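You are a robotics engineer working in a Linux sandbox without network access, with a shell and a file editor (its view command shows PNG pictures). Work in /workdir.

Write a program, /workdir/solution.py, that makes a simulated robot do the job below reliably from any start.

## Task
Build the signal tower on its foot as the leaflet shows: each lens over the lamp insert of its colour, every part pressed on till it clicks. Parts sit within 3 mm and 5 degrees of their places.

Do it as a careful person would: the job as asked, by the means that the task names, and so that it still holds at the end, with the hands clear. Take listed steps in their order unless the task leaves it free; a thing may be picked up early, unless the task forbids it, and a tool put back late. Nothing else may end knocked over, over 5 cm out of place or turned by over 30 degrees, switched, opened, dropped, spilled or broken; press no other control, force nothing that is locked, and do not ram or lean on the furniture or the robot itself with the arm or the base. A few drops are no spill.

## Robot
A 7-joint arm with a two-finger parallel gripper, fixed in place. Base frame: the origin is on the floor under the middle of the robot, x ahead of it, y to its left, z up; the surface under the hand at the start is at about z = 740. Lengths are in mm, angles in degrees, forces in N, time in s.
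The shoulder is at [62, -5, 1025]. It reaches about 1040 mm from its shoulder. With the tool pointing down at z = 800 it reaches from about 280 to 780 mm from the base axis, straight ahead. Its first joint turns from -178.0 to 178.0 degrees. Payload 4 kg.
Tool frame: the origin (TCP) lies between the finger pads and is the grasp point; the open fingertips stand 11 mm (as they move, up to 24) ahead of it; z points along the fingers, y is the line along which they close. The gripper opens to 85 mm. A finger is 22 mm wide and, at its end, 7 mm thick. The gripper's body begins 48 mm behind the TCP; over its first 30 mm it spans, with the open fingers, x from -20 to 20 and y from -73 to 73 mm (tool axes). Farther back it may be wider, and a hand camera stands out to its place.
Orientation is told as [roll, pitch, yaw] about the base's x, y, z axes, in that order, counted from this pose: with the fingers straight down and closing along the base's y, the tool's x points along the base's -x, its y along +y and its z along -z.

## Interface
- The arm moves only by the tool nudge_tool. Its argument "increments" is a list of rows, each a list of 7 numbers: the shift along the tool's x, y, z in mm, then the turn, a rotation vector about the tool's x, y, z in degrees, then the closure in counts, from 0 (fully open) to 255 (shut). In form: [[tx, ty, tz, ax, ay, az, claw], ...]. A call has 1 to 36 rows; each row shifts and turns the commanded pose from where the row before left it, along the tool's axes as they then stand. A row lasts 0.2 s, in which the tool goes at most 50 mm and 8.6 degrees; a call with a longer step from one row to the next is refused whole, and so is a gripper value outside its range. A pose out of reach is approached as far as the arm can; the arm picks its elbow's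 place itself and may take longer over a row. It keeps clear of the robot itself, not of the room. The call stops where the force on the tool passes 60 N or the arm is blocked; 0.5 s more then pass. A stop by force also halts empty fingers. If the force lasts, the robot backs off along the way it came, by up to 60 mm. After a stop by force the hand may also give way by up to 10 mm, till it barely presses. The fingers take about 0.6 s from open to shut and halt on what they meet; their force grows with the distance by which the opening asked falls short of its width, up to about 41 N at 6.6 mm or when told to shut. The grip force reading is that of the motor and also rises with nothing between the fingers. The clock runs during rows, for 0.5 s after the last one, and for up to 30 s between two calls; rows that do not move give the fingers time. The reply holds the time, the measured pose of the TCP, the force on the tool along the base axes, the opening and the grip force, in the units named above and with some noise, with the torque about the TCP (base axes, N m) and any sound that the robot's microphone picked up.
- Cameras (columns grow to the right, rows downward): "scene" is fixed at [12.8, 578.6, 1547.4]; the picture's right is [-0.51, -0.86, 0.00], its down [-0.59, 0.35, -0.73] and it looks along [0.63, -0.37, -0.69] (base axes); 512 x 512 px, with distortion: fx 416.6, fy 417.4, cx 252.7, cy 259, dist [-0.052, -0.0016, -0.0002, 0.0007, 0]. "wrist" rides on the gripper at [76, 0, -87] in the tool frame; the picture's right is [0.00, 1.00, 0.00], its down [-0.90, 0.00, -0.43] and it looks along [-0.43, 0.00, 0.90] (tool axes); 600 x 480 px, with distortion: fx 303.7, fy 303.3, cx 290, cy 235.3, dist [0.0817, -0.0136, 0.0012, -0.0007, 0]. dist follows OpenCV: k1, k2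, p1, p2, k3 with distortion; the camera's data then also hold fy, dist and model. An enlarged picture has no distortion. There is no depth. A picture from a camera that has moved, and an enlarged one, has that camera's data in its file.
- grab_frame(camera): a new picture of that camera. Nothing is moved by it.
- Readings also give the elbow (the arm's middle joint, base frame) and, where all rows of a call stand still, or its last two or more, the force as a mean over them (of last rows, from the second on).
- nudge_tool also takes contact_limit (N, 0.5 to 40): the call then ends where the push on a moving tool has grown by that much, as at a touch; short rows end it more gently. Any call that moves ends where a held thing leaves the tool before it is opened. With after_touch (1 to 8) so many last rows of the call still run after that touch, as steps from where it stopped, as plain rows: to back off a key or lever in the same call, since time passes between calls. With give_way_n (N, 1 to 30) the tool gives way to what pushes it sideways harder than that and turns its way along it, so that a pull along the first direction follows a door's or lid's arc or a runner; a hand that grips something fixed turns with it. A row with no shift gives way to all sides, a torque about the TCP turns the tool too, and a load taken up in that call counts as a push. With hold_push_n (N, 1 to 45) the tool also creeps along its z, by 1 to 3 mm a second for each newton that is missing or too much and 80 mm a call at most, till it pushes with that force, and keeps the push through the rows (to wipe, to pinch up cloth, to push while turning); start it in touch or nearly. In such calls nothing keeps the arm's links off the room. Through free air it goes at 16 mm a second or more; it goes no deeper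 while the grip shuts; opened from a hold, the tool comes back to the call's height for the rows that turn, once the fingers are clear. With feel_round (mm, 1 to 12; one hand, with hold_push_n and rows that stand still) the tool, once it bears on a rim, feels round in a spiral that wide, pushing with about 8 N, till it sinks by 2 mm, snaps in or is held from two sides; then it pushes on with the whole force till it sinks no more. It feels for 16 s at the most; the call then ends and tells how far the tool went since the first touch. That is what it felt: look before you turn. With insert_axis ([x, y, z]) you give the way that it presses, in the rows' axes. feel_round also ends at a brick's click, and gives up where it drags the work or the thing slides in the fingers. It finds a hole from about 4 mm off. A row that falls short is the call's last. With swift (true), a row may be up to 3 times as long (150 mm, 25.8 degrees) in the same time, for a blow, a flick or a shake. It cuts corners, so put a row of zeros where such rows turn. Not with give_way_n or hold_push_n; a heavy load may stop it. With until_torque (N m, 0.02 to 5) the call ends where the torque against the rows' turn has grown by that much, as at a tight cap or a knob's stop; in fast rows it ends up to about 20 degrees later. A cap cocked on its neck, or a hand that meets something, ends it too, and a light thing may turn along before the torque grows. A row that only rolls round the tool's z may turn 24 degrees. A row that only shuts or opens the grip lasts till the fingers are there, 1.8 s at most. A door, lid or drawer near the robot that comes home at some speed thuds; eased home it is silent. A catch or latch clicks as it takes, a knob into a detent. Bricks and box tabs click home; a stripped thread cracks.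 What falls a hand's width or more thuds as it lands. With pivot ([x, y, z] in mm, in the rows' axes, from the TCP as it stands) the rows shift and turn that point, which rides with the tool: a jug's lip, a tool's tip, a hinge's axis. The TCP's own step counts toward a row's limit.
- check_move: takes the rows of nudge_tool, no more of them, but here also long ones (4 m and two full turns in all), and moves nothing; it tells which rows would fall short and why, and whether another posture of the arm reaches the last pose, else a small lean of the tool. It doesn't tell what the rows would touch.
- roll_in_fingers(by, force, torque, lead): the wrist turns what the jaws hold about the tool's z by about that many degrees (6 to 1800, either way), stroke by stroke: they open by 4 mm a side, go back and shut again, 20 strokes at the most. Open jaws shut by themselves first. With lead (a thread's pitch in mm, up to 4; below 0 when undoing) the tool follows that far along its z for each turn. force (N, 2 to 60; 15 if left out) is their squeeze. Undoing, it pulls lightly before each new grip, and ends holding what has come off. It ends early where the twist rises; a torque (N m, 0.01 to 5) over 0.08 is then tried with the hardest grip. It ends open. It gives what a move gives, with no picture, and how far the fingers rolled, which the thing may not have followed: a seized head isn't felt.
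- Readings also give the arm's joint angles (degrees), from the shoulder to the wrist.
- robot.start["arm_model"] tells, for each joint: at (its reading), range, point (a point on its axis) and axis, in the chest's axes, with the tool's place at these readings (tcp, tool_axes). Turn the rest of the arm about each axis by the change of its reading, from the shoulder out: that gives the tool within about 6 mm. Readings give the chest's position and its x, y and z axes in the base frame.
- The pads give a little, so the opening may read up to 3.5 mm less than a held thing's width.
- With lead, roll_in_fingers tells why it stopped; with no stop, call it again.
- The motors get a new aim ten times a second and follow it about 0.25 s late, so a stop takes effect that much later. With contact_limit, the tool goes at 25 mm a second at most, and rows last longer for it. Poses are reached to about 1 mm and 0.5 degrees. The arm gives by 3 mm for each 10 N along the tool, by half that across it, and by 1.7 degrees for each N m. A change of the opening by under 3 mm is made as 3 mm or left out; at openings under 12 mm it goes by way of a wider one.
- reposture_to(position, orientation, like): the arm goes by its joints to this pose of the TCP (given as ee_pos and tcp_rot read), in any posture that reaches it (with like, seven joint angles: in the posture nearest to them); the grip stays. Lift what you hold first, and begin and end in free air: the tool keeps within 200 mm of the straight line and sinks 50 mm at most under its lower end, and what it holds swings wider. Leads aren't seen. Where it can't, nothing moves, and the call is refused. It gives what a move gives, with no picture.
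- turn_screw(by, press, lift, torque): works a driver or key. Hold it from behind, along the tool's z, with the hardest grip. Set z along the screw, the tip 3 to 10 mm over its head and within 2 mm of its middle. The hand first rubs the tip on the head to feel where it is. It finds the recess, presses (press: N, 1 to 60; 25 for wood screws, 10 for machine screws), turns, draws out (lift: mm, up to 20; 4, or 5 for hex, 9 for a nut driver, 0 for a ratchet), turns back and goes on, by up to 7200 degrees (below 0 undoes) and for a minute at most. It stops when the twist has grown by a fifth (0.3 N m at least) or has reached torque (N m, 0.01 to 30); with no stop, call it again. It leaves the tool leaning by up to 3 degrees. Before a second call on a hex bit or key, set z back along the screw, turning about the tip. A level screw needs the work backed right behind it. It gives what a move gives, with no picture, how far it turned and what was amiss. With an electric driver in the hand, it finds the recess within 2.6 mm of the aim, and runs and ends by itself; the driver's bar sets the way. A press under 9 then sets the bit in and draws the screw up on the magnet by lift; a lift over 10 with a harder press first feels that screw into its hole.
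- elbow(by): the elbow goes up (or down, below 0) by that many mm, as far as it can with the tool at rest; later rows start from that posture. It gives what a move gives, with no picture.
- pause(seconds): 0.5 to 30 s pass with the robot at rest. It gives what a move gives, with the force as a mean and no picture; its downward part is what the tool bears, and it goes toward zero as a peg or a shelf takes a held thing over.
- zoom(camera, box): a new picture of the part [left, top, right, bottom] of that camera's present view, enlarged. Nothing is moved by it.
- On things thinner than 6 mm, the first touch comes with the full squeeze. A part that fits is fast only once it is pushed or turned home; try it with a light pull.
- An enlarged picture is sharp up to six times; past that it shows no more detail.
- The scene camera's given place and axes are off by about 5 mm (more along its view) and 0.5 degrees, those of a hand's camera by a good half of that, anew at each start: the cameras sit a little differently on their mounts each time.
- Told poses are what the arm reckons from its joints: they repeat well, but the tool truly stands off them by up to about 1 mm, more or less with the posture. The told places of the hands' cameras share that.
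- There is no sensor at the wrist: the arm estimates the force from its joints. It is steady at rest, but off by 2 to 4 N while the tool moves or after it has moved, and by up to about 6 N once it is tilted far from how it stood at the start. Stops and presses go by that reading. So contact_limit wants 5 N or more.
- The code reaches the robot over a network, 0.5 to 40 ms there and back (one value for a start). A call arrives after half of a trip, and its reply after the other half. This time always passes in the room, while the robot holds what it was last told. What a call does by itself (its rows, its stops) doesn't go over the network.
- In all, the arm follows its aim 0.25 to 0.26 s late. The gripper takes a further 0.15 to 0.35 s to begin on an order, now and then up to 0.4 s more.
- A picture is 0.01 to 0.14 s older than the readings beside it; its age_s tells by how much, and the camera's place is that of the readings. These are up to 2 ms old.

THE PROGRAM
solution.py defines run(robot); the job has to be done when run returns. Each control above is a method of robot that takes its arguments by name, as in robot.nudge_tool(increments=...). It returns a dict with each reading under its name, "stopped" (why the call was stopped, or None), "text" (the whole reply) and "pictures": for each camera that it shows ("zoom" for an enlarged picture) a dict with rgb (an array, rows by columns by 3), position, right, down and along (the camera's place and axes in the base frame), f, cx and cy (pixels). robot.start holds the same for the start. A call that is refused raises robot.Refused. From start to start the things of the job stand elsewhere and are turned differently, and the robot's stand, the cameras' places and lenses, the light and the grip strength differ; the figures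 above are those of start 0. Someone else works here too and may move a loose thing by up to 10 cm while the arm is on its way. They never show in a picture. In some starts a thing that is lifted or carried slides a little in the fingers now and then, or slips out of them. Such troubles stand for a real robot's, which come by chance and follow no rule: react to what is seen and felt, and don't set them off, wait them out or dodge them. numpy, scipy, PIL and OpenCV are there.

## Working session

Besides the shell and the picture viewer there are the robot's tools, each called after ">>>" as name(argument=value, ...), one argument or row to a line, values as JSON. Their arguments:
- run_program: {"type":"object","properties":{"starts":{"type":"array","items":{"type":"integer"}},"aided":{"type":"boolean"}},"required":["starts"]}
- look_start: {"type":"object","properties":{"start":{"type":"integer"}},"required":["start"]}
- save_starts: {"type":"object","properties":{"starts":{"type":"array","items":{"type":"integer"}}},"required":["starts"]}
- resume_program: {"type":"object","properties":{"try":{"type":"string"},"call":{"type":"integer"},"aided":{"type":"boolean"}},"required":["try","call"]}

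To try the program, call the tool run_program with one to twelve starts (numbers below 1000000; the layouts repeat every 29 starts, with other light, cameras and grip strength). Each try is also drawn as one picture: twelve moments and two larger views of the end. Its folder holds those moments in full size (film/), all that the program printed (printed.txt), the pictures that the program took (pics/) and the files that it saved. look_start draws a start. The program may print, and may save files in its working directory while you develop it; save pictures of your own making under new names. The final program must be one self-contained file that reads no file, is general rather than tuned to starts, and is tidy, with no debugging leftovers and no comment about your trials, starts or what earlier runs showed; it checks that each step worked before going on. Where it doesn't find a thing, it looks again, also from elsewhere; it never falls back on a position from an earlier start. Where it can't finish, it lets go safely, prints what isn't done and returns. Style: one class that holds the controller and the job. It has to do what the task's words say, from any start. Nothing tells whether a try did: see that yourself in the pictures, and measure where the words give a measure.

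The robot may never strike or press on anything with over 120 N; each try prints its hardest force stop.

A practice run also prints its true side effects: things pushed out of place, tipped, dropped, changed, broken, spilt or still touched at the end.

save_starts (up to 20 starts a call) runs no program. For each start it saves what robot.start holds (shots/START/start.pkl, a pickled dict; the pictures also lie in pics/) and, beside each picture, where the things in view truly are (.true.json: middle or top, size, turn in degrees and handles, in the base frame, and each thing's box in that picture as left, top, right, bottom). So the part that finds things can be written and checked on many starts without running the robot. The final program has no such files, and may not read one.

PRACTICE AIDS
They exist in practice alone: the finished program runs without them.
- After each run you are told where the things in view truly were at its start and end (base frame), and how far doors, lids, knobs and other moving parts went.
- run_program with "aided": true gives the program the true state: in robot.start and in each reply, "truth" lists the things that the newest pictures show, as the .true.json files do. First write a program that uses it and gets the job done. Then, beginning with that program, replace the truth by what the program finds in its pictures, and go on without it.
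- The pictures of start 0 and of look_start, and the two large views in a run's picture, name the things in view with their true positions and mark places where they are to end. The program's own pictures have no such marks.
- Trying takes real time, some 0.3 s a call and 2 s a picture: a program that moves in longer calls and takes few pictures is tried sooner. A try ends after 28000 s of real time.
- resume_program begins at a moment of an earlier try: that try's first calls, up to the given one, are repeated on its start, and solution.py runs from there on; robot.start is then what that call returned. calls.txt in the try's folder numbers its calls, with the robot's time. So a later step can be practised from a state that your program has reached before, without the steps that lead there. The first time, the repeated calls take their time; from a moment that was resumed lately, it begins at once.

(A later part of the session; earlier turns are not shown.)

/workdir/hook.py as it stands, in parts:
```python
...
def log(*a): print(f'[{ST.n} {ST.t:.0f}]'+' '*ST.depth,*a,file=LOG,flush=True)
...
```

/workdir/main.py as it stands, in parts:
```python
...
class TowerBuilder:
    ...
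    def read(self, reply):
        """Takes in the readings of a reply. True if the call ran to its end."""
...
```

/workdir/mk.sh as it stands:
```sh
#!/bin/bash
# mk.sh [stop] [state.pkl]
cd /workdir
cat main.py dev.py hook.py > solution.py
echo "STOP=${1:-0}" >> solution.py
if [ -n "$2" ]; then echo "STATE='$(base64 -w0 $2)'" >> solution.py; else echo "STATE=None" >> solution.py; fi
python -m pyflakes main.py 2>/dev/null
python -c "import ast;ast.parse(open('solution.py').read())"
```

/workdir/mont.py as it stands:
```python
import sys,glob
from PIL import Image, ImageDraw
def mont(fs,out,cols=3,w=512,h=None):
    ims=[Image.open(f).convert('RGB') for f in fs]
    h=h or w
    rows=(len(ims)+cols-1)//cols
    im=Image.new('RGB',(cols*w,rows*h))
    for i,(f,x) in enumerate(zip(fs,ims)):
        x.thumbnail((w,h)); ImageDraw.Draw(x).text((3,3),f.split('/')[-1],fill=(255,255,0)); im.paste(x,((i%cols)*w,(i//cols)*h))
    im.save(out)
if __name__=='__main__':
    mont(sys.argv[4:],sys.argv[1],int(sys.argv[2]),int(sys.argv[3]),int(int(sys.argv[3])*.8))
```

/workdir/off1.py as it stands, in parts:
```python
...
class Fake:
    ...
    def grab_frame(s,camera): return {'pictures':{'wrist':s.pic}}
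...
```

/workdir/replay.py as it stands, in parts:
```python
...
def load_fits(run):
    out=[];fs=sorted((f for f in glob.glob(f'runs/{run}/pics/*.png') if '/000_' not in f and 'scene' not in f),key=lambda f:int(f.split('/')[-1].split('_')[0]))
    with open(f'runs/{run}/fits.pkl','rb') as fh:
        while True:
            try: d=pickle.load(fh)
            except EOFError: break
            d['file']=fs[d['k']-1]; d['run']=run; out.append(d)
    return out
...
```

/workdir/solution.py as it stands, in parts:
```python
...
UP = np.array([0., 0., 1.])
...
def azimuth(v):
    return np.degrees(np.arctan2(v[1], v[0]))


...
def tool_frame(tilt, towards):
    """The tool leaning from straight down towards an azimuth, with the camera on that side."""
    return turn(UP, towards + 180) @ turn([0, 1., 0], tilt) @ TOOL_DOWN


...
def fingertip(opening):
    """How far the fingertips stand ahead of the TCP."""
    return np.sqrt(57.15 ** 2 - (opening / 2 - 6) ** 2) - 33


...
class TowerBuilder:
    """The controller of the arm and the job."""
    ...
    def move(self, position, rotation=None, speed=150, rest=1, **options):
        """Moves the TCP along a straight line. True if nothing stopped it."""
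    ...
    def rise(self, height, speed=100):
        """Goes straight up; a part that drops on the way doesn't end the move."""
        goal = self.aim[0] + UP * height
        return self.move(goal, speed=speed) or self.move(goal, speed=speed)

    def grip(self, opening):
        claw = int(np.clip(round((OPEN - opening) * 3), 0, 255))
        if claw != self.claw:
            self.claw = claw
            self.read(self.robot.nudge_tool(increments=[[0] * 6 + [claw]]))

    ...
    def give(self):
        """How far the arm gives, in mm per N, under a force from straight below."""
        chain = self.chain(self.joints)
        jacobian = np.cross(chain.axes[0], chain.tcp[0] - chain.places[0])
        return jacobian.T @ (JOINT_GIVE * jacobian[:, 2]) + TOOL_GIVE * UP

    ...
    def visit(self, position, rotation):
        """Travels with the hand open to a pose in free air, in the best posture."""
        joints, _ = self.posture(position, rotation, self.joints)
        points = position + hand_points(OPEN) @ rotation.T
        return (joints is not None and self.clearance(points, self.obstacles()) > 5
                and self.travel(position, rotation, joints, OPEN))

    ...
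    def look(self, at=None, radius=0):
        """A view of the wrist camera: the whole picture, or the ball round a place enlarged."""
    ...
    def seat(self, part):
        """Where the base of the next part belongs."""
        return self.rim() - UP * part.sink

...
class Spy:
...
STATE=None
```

View /workdir/tmp/m1.png

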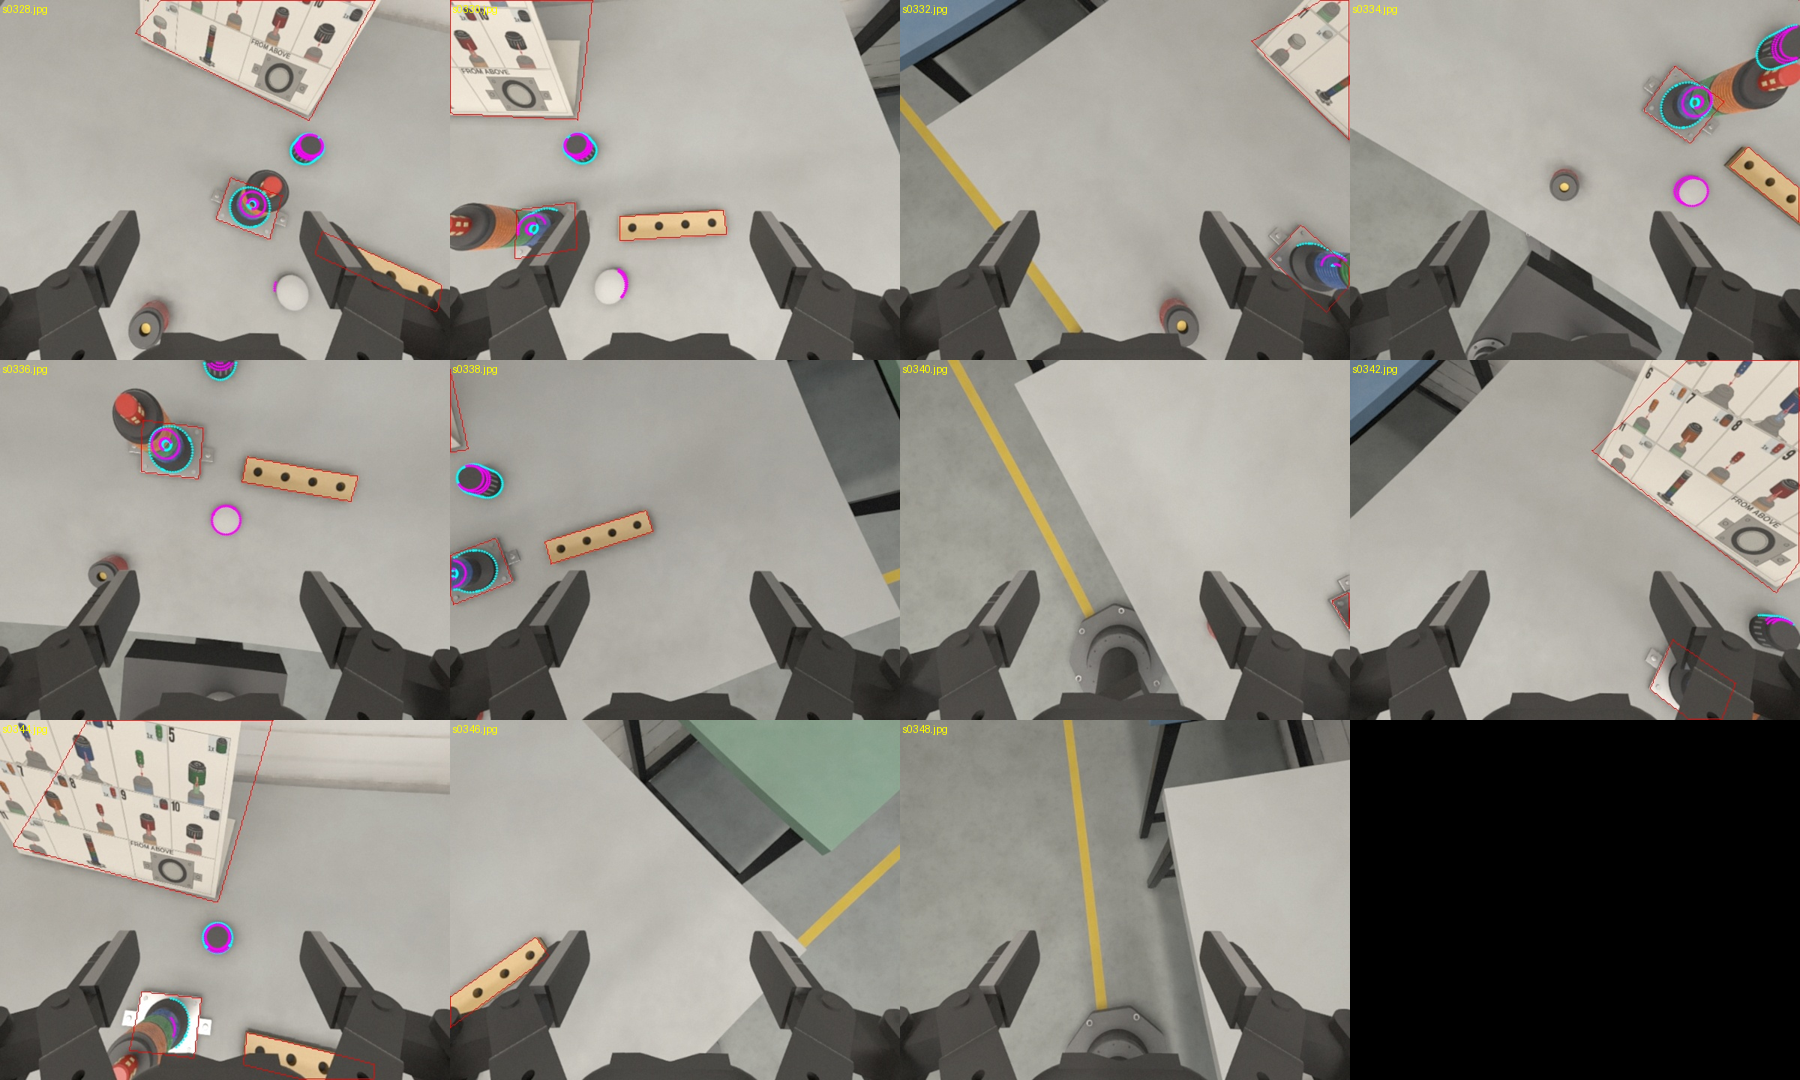

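```bash
cd /workdir && tail -3 runs/027_start25/calls.txt; ls runs/027_start25/state*; cat > tmp/t_a.py <<'EOF'
exec(open('replay.py').read())
for run in ('027_start25','027_start26','027_start22','027_start27','027_start21'):
    print(run); last={}
    ds=load_fits(run); print([t for t in ds[-1]['truth'] if 'cap' in t['name']]) if run.endswith('25') else 0
    for l in open(f'runs/{run}/log.txt'):
        if 'press ->' in l: print(l.split('sc ')[1].strip()[10:],end=' | ')
    print()
EOF
python tmp/t_a.py; for n in 25 26 22 27 21; do grep -h -A3 "push 27" runs/027_start$n/log.txt | grep "nudge" | awk '{for(i=1;i<=NF;i++) if($i=="err"){z=$(i-1)}; if($0~/snap/) printf "%s ", z}'; grep -o "foot \[[^]]*\]" runs/027_start$n/log.txt; done
```

```text
369 534.4 s nudge_tool
370 536.0 s nudge_tool
371 538.3 s reposture_to
runs/027_start25/state0038.pkl
runs/027_start25/state0072.pkl
runs/027_start25/state0102.pkl
runs/027_start25/state0134.pkl
runs/027_start25/state0168.pkl
runs/027_start25/state0202.pkl
runs/027_start25/state0233.pkl
runs/027_start25/state0268.pkl
runs/027_start25/state0300.pkl
runs/027_start25/state0335.pkl
027_start25
[{'name': 'grey tower cap', 'centre': [594.0, -240.0, 1000.0], 'size': [54.0, 54.0, 19.0], 'yaw': 42.0, 'tilt': 0, 'foot_top_z': [990.0, 1009.0]}]
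[-0.  -0.3  2.1] tilt 0.5 | [-0.6  1.   0.6] tilt 0.2 | [-0.5  0.1  1.9] tilt 0.5 | [-0.4 -0.   0.7] tilt 0.4 | [ 0.2 -0.1  2.4] tilt 0.4 | [-0.5  0.1  0.9] tilt 0.3 | [ 0.4 -1.3  2.6] tilt 0.8 | [-1.1  0.4  1.1] tilt 0.3 | [-0.2  0.3  2.4] tilt 0.1 | [-0.6 -0.1  2.3] tilt 0.9 | 
027_start26
[ 0.  -0.1  1.6] tilt 0.3 | [-1.1  0.2  0.5] tilt 0.0 | [ 0.2 -0.2  2.2] tilt 0.7 | [-0.1  0.1  0.8] tilt 0.2 | [ 0.6 -0.2  2.8] tilt 0.2 | [-0.5 -0.   0.6] tilt 0.1 | [ 0.5 -0.5  2.7] tilt 0.3 | [-0.6 -0.1  1. ] tilt 0.4 | [-0.1  0.1  2.1] tilt 0.2 | [-0.1 -0.2  2.8] tilt 1.1 | 
027_start22
[0.5 0.1 1.9] tilt 0.3 | [-0.7 -0.1  0.5] tilt 0.1 | [0.7 0.2 2.1] tilt 0.8 | [0.2 0.  1. ] tilt 0.5 | [0.4 0.1 2.4] tilt 0.4 | [-0.5 -0.4  0.9] tilt 0.2 | [ 0.7 -0.2  2.6] tilt 0.6 | [0.3 0.1 1.3] tilt 0.7 | [-0.1  0.4  2. ] tilt 0.2 | [0.  0.3 2.4] tilt 0.4 | 
027_start27
[0.5 0.4 1.8] tilt 0.6 | [-0.4  0.4  0.4] tilt 0.1 | [ 0.1 -0.5  1.7] tilt 0.5 | [-0.3  0.5  0.6] tilt 0.2 | [ 0.2 -0.2  2.3] tilt 0.5 | [-0.6  0.5  0.3] tilt 0.3 | [0.6 0.1 2.5] tilt 0.7 | [-0.3  0.5  0.6] tilt 0.1 | [-0.2  0.1  2. ] tilt 0.2 | [-0.   0.2  1.9] tilt 0.4 | 
027_start21
[ 0.6 -0.5  1.6] tilt 0.8 | [-0.8  0.4 -0. ] tilt 0.2 | [ 0.3 -0.9  1.9] tilt 0.7 | [-0.7 -0.2  0.3] tilt 0.3 | [ 0.7 -0.   2.2] tilt 0.7 | [-0.9 -0.2  0.4] tilt 0.2 | [ 0.6 -0.1  2.4] tilt 0.7 | [-0.2 -0.1  0.9] tilt 0.5 | [ 0.3 -0.3  2.1] tilt 0.3 | [ 0.3 -0.7  1.9] tilt 0.6 | 
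843.7] 861.8] 886.8] 904.9] 929.9] 948.1] 973.2] 991.2] 1021.3] 1034.9] foot [ 592.7 -240.3  740.8]
843.4] 861.6] 886.6] 904.8] 929.8] 947.6] ] 991.2] 1021.4] 1034.6] foot [ 629.5 -206.6  740.8]
843.3] 861.3] 886.6] 904.4] 929.8] 947.8] 972.9] ] 1021.1] 1033.2] foot [639.3 100.9 740.9]
843.5] 861.5] 886.7] 904.7] 929.8] 947.9] ] 991.1] 1021.4] 1033.5] foot [ 300.3 -589.6  741. ]
843.5] 861.7] 886.6] 904.8] 929.7] 947.8] ] 991.3] 1021.4] 1033.5] foot [ 665.8 -170.7  740.8]
```

```bash
cd /workdir && for d in runs/02[4-7]*; do printf "%s " ${d:7}; grep -A3 "push 27" $d/log.txt | grep "nudge" | grep -v "err \[ *-\?[0-9.]* *-\?[0-9.]* *-[12][0-9]" | sed 's/.*at \[ *//; s/\].*//' | awk '$3>1015{printf "%s ",$3}'; echo; done | awk '{print $1,$(NF-2),$NF, $NF-$(NF-2)}' | column -c 200; awk -F'[][ ]' '$2>=349 && $2<=362' runs/027_start25/log.txt | cut -c1-170
```

```text
[349 511]   lower [ 592.7 -240.3  988.8] tower True tilt 0 q [-30.  40. -16.  49.  10.  91. -11.]
[350 511]    measure_held -> sc 0.92/1.00 base [-0.4  0.9 23.8] lean 0.2 y 0.0 TERR [-1.8  0.4  0.8] 
[354 515]    tower_offset -> sc 0.68/1.00 [-0.3 -0.1  0. ] 
[355 515]    measure_held -> sc 0.90/1.00 base [-0.6  0.9 23.6] lean 0.2 y -0.0 TERR [-1.3  0.   1. ] 
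[357 517]    measure_held -> sc 0.88/1.00 base [-0.2  0.8 23.6] lean 0.0 y 0.1 TERR [-1.2  0.3  0.9] 
[359 520]   lower -> True [-0.2 -0.   2.6] 
[360 521]     .nudge 1 at [ 593.1 -239.8 1015.1] err [-0.1  0.2  0.2] F [0.11, -0.97, -0.15] w 64.0  
[361 522]  press grey cap
[362 524]     .repost [-25.  32.   0.  60.  -1.  78.   5.] dq 0.0 err [-0.4  0.1 -0.1]  bash: column: command not found
awk: cmd. line:1: (FILENAME=- FNR=6) fatal: attempt to access field -1
```

```bash
cd /workdir && cat > tmp/t_z.py <<'EOF'
import re,glob,sys
for d in sorted(sum((glob.glob(f'runs/{a}*') for a in sys.argv[1:]),[])):
    Z={};cur=None
    for l in open(d+'/log.txt'):
        if m:=re.search(r'\] +press (\w+ \w+)',l): cur=m[1]
        if cur and (m:=re.search(r'nudge \d+ at \[(.*?)\].* F \[(.*?)\]',l)) and float(m[2].split(',')[2])>15: Z[cur]=float(m[1].split()[2])
        if 'press ->' in l: cur=None
    k=['blue lens','green lens','orange lens','red lens','black buzzer','grey cap']
    if all(x in Z for x in k): print(d[6:],*['%.1f'%(Z[b]-Z[a]) for a,b in zip(k,k[1:])],end=' | ')
EOF
python tmp/t_z.py 024 025 026 027
cat > tmp/probe.py <<'EOF'
def run(robot):
    spy=Spy(robot); b=TowerBuilder.__new__(TowerBuilder); d,ST.n=pickle.loads(base64.b64decode(STATE)); vars(b).update(d); b.robot=spy; b.paper=[]; ST.b=b
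    b.aim=None; b.claw=0; b.read(robot.start); part=b.parts[9]; part.base,part.axis=b.seat(part),UP
    top=b.seat(part)+UP*19
    R=tool_frame(75,azimuth(top))
    for side in (60,-60,90,-90,30):
        R=tool_frame(70,azimuth(top)+side)
        if b.visit(top-R[:,2]*90-UP*45,R): b.look(top-UP*20,40); break
    R=tool_frame(10,azimuth(top)); b.visit(top+UP*70,R); b.grip(0)
    pos=top-R@[-11,0,fingertip(0)]; b.move(pos+UP*4.5); g=b.give(); b.move(pos+UP*1,speed=10,rest=3)
    for i in range(12):
        b.move(b.aim[0]-g*4,speed=15,rest=3); print(b.position,b.force,b.sounds[-1])
        if b.force[2]>42: break
    b.rise(80)
    for side in (60,-60,90,-90,30):
        R=tool_frame(70,azimuth(top)+side)
        if b.visit(top-R[:,2]*90-UP*45,R): b.look(top-UP*20,40); break
EOF
./mk.sh 0 runs/027_start25/state0335.pkl && cat tmp/probe.py >> solution.py
```

```text
24_start13 42.9 43.4 43.0 30.5 11.8 | 24_start17 43.2 42.9 43.3 30.2 12.4 | 24_start23 43.3 43.1 43.2 30.9 12.1 | 24_start5 43.0 43.3 43.1 30.1 12.4 | 25_start1 43.2 43.2 43.2 30.1 12.1 | 25_start7 43.1 43.2 43.2 30.3 12.1 | 25_start8 43.1 43.4 42.9 30.3 12.0 | 25_start9 43.5 43.3 43.4 30.0 12.1 | 26_start10 43.4 43.1 43.1 30.4 11.8 | 26_start12 43.3 43.2 43.2 30.1 11.5 | 26_start14 43.2 41.9 44.5 30.2 12.1 | 26_start15 43.1 43.0 43.5 30.0 12.0 | 26_start16 43.1 42.9 43.4 30.0 13.1 | 26_start3 43.2 43.2 43.2 29.9 12.2 | 26_start4 43.2 43.2 43.3 30.1 12.1 | 27_start11 43.3 43.1 43.2 30.3 12.2 | 27_start18 43.5 42.8 43.3 30.2 12.2 | 27_start19 43.2 43.1 43.5 29.9 12.4 | 27_start21 43.1 43.0 43.5 30.1 11.7 | 27_start22 43.1 43.4 43.2 30.1 12.0 | 27_start24 43.1 43.4 43.1 30.3 12.1 | 27_start25 43.1 43.2 43.1 30.1 13.5 | 27_start26 43.2 42.8 43.6 30.2 13.1 | 27_start27 43.2 43.2 43.2 30.2 12.0 | 27_start28 42.9 43.1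 42.9 30.6 12.4 | 
```

>>> resume_program(
  try="027_start25",
  call=371,
  aided=true,
)

```text
start 25: the program ran to its end; ended at 585 s after 24 calls; force stops 0; side effects: none; picture: runs/028_start25/film.png
truly, at the start (base frame, mm): blue lamp insert middle [580.0, -332.0, 750.0], turned -121.0 degrees; blue tower lens middle [849.0, -39.0, 765.0], turned -163.0 degrees; green lamp insert middle [796.0, -133.0, 750.0], turned 110.0 degrees; green tower lens middle [601.0, -101.0, 765.0], turned -157.0 degrees; orange lamp insert middle [266.0, -352.0, 750.0], turned -46.0 degrees; orange tower lens middle [706.0, -351.0, 765.0], turned -155.0 degrees; red lamp insert middle [635.0, -405.0, 750.0], turned -3.0 degrees; red tower lens middle [643.0, -16.0, 765.0], turned 46.0 degrees; black tower buzzer middle [510.0, -169.0, 758.0], turned -77.0 degrees; grey tower cap middle [545.0, -426.0, 749.0], turned 27.0 degrees
truly, at the end (base frame, mm): blue tower lens middle [594.0, -240.0, 811.0], turned 150.0 degrees; green tower lens middle [594.0, -240.0, 854.0], turned -170.0 degrees; orange tower lens middle [594.0, -240.0, 897.0], turned -155.0 degrees; red tower lens middle [594.0, -240.0, 940.0], turned 16.0 degrees; black tower buzzer middle [594.0, -240.0, 977.0], turned -122.0 degrees; grey tower cap middle [594.0, -240.0, 998.0], turned 42.0 degrees; insert holder middle [403.0, -389.0, 748.0], turned -135.0 degrees
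[ 599.2 -242.9 1033.7] [-1.2  1.3  2.2] 
[ 598.7 -242.9 1033.7] [-0.9  1.6  5.5] 
[ 598.7 -242.9 1033.7] [-0.9  1.7  9.6] 
[ 599.1 -243.1 1033.6] [-1.6  1.9 13.1] 
[ 598.5 -243.  1033.6] [-0.6  1.8 16.9] 
[ 598.8 -242.9 1033.6] [-0.7  0.3 19.4] 
[ 599.3 -243.1 1033.5] [-1.4  0.6 23.6] 
[ 599.1 -242.8 1033.4] [-1.2 -0.  26.8] 
[ 599.3 -242.9 1033.4] [-1.8  0.1 30.9] 
[ 599.3 -242.8 1033.4] [-2.4 -0.  34.7] 
[ 598.9 -242.9 1033. ] [-2.4  0.1 37.7] 
[ 598.8 -242.7 1033. ] [-2.1 -0.3 41.6]
```

```bash
cd /workdir && ls runs/028_start25/pics; cat runs/028_start25/log.txt | cut -c1-140 | head -12; python mont.py tmp/m1.png 2 600 runs/028_start25/pics/*zoom.png
```

```text
415_zoom.json
415_zoom.png
438_zoom.json
438_zoom.png
[336 545]   .repost [-63.  46.   0.  88. -68.  84. 135.] dq 2.0 err [ 0.4 -0.4  0.1]  
[339 553]   .repost [-25.  31.   0.  60.  -0.  79.   2.] dq 2.0 err [0.  0.3 0.5]  
[340 555]   .nudge 1 at [ 592.7 -240.1 1078.2] err [0.  0.2 0.4] F [-0.59, 0.02, 1.69] w 0.0  
[343 559]   .nudge 4 at [ 599.2 -242.9 1033.7] err [ 0.6 -0.2  2.4] F [-1.23, 1.33, 2.23] w 0.0  
[344 560]   .nudge 4 at [ 598.7 -242.9 1033.7] err [-0.3 -0.1  2.9] F [-0.86, 1.6, 5.53] w 0.0  
[345 562]   .nudge 4 at [ 598.7 -242.9 1033.7] err [ 0.2 -0.1  2.9] F [-0.95, 1.71, 9.56] w 0.0  
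[346 563]   .nudge 4 at [ 599.1 -243.1 1033.6] err [ 0.6 -0.3  2.8] F [-1.57, 1.91, 13.09] w 0.0  
[347 564]   .nudge 4 at [ 598.5 -243.  1033.6] err [-0.4  0.   2.9] F [-0.57, 1.78, 16.94] w 0.0  
[348 566]   .nudge 4 at [ 598.8 -242.9 1033.6] err [0.5 0.  2.9] F [-0.74, 0.33, 19.44] w 0.0  
[349 567]   .nudge 4 at [ 599.3 -243.1 1033.5] err [ 0.7 -0.3  2.8] F [-1.45, 0.61, 23.61] w 0.0  
[350 568]   .nudge 4 at [ 599.1 -242.8 1033.4] err [0.  0.2 2.8] F [-1.25, -0.04, 26.78] w 0.0  
[351 570]   .nudge 4 at [ 599.3 -242.9 1033.4] err [ 0.4 -0.2  2.9] F [-1.83, 0.12, 30.89] w 0.0  
```

View /workdir/tmp/m1.png

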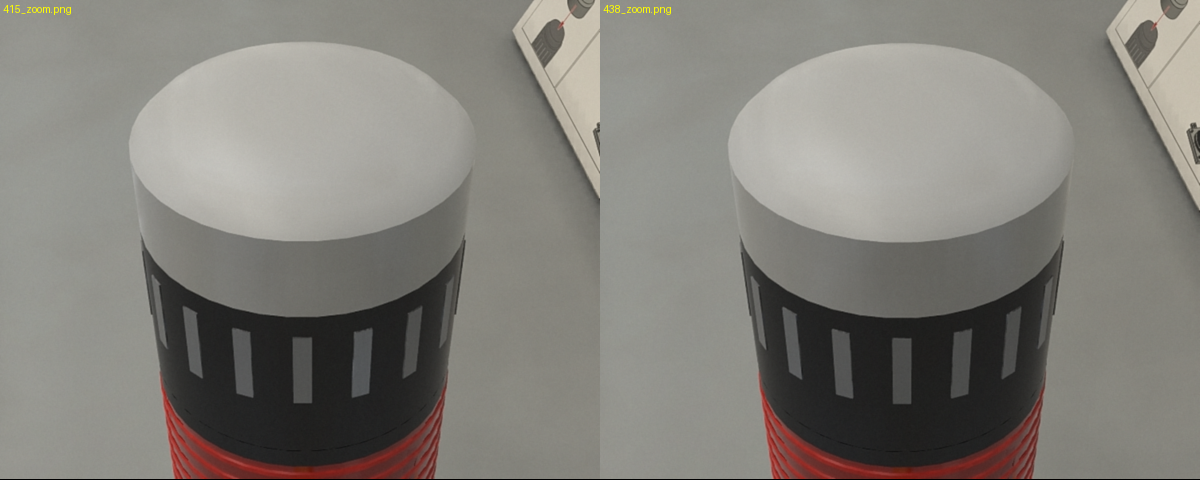

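```bash
cd /workdir && cat > solution.py <<'EOF'
def run(robot):
    def show(r): print(r['time_s'],[(t['name'][:5],t['foot_top_z'],t['tilt']) for t in r.get('truth') or [] if 'holder' not in t['name']])
    show(robot.grab_frame(camera='scene'))
    for i in range(3):
        robot.pause(seconds=5); show(robot.grab_frame(camera='scene'))
EOF
```

```text
(no output)
```

>>> resume_program(
  try="027_start25",
  call=371,
  aided=true,
)

```text
start 25: the program crashed; ended at 538 s after 1 calls; force stops 0; side effects: none; picture: runs/029_start25/film.png
truly, at the start (base frame, mm): blue lamp insert middle [580.0, -332.0, 750.0], turned -121.0 degrees; blue tower lens middle [849.0, -39.0, 765.0], turned -163.0 degrees; green lamp insert middle [796.0, -133.0, 750.0], turned 110.0 degrees; green tower lens middle [601.0, -101.0, 765.0], turned -157.0 degrees; orange lamp insert middle [266.0, -352.0, 750.0], turned -46.0 degrees; orange tower lens middle [706.0, -351.0, 765.0], turned -155.0 degrees; red lamp insert middle [635.0, -405.0, 750.0], turned -3.0 degrees; red tower lens middle [643.0, -16.0, 765.0], turned 46.0 degrees; black tower buzzer middle [510.0, -169.0, 758.0], turned -77.0 degrees; grey tower cap middle [545.0, -426.0, 749.0], turned 27.0 degrees
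truly, at the end (base frame, mm): blue tower lens middle [594.0, -240.0, 811.0], turned 150.0 degrees; green tower lens middle [594.0, -240.0, 854.0], turned -170.0 degrees; orange tower lens middle [594.0, -240.0, 898.0], turned -155.0 degrees; red tower lens middle [594.0, -240.0, 941.0], turned 16.0 degrees; black tower buzzer middle [594.0, -240.0, 977.0], turned -122.0 degrees; grey tower cap middle [594.0, -240.0, 999.0], turned 42.0 degrees; insert holder middle [403.0, -389.0, 748.0], turned -135.0 degrees
Traceback (most recent call last):
  File "solution.py", line 3, in run
    show(robot.grab_frame(camera='scene'))
    ~~~~^^^^^^^^^^^^^^^^^^^^^^^^^^^^^^^^^^
  File "solution.py", line 2, in show
    def show(r): print(r['time_s'],[(t['name'][:5],t['foot_top_z'],t['tilt']) for t in r.get('truth') or [] if 'holder' not in t['name']])
                       ~^^^^^^^^^^
KeyError: 'time_s'
```

```bash
cd /workdir && cat > solution.py <<'EOF'
def run(robot):
    def show(r): print([(t['centre'][2],*t['foot_top_z']) for t in r.get('truth') or [] if 'holder' not in t['name']])
    show(robot.grab_frame(camera='scene'))
    for s in (2,3,5,10,20):
        robot.pause(seconds=s); show(robot.grab_frame(camera='scene'))
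EOF
```

```text
(no output)
```

>>> resume_program(
  try="027_start25",
  call=368,
  aided=true,
)

```text
start 25: the program ran to its end; ended at 575 s after 11 calls; force stops 0; side effects: none; picture: runs/030_start25/film.png
truly, at the start (base frame, mm): blue lamp insert middle [580.0, -332.0, 750.0], turned -121.0 degrees; blue tower lens middle [849.0, -39.0, 765.0], turned -163.0 degrees; green lamp insert middle [796.0, -133.0, 750.0], turned 110.0 degrees; green tower lens middle [601.0, -101.0, 765.0], turned -157.0 degrees; orange lamp insert middle [266.0, -352.0, 750.0], turned -46.0 degrees; orange tower lens middle [706.0, -351.0, 765.0], turned -155.0 degrees; red lamp insert middle [635.0, -405.0, 750.0], turned -3.0 degrees; red tower lens middle [643.0, -16.0, 765.0], turned 46.0 degrees; black tower buzzer middle [510.0, -169.0, 758.0], turned -77.0 degrees; grey tower cap middle [545.0, -426.0, 749.0], turned 27.0 degrees
truly, at the end (base frame, mm): blue tower lens middle [594.0, -240.0, 811.0], turned 150.0 degrees; green tower lens middle [594.0, -240.0, 854.0], turned -170.0 degrees; orange tower lens middle [594.0, -240.0, 898.0], turned -155.0 degrees; red tower lens middle [594.0, -240.0, 941.0], turned 16.0 degrees; black tower buzzer middle [594.0, -240.0, 977.0], turned -122.0 degrees; grey tower cap middle [594.0, -240.0, 999.0], turned 42.0 degrees; insert holder middle [403.0, -389.0, 748.0], turned -135.0 degrees
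[(801.0, 783.0, 818.0), (811.0, 786.0, 836.0), (844.0, 827.0, 861.0), (854.0, 829.0, 879.0), (898.0, 873.0, 923.0), (930.0, 913.0, 948.0), (941.0, 916.0, 966.0), (977.0, 959.0, 996.0), (999.0, 989.0, 1008.0)]
[(801.0, 783.0, 818.0), (811.0, 786.0, 836.0), (844.0, 827.0, 861.0), (854.0, 829.0, 879.0), (898.0, 873.0, 923.0), (930.0, 913.0, 948.0), (941.0, 916.0, 966.0), (977.0, 959.0, 996.0), (999.0, 989.0, 1008.0)]
[(801.0, 783.0, 818.0), (811.0, 786.0, 836.0), (844.0, 827.0, 861.0), (854.0, 829.0, 879.0), (898.0, 873.0, 923.0), (930.0, 913.0, 948.0), (941.0, 916.0, 966.0), (977.0, 959.0, 996.0), (999.0, 989.0, 1008.0)]
[(801.0, 783.0, 818.0), (811.0, 786.0, 836.0), (844.0, 827.0, 861.0), (854.0, 829.0, 879.0), (898.0, 873.0, 923.0), (930.0, 913.0, 948.0), (941.0, 916.0, 966.0), (977.0, 959.0, 996.0), (999.0, 989.0, 1008.0)]
[(801.0, 783.0, 818.0), (811.0, 786.0, 836.0), (844.0, 827.0, 861.0), (854.0, 829.0, 879.0), (898.0, 873.0, 923.0), (930.0, 913.0, 948.0), (941.0, 916.0, 966.0), (977.0, 959.0, 996.0), (999.0, 989.0, 1008.0)]
[(801.0, 783.0, 818.0), (811.0, 786.0, 836.0), (844.0, 827.0, 861.0), (854.0, 829.0, 879.0), (898.0, 873.0, 923.0), (930.0, 913.0, 948.0), (941.0, 916.0, 966.0), (977.0, 959.0, 996.0), (999.0, 989.0, 1008.0)]
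```

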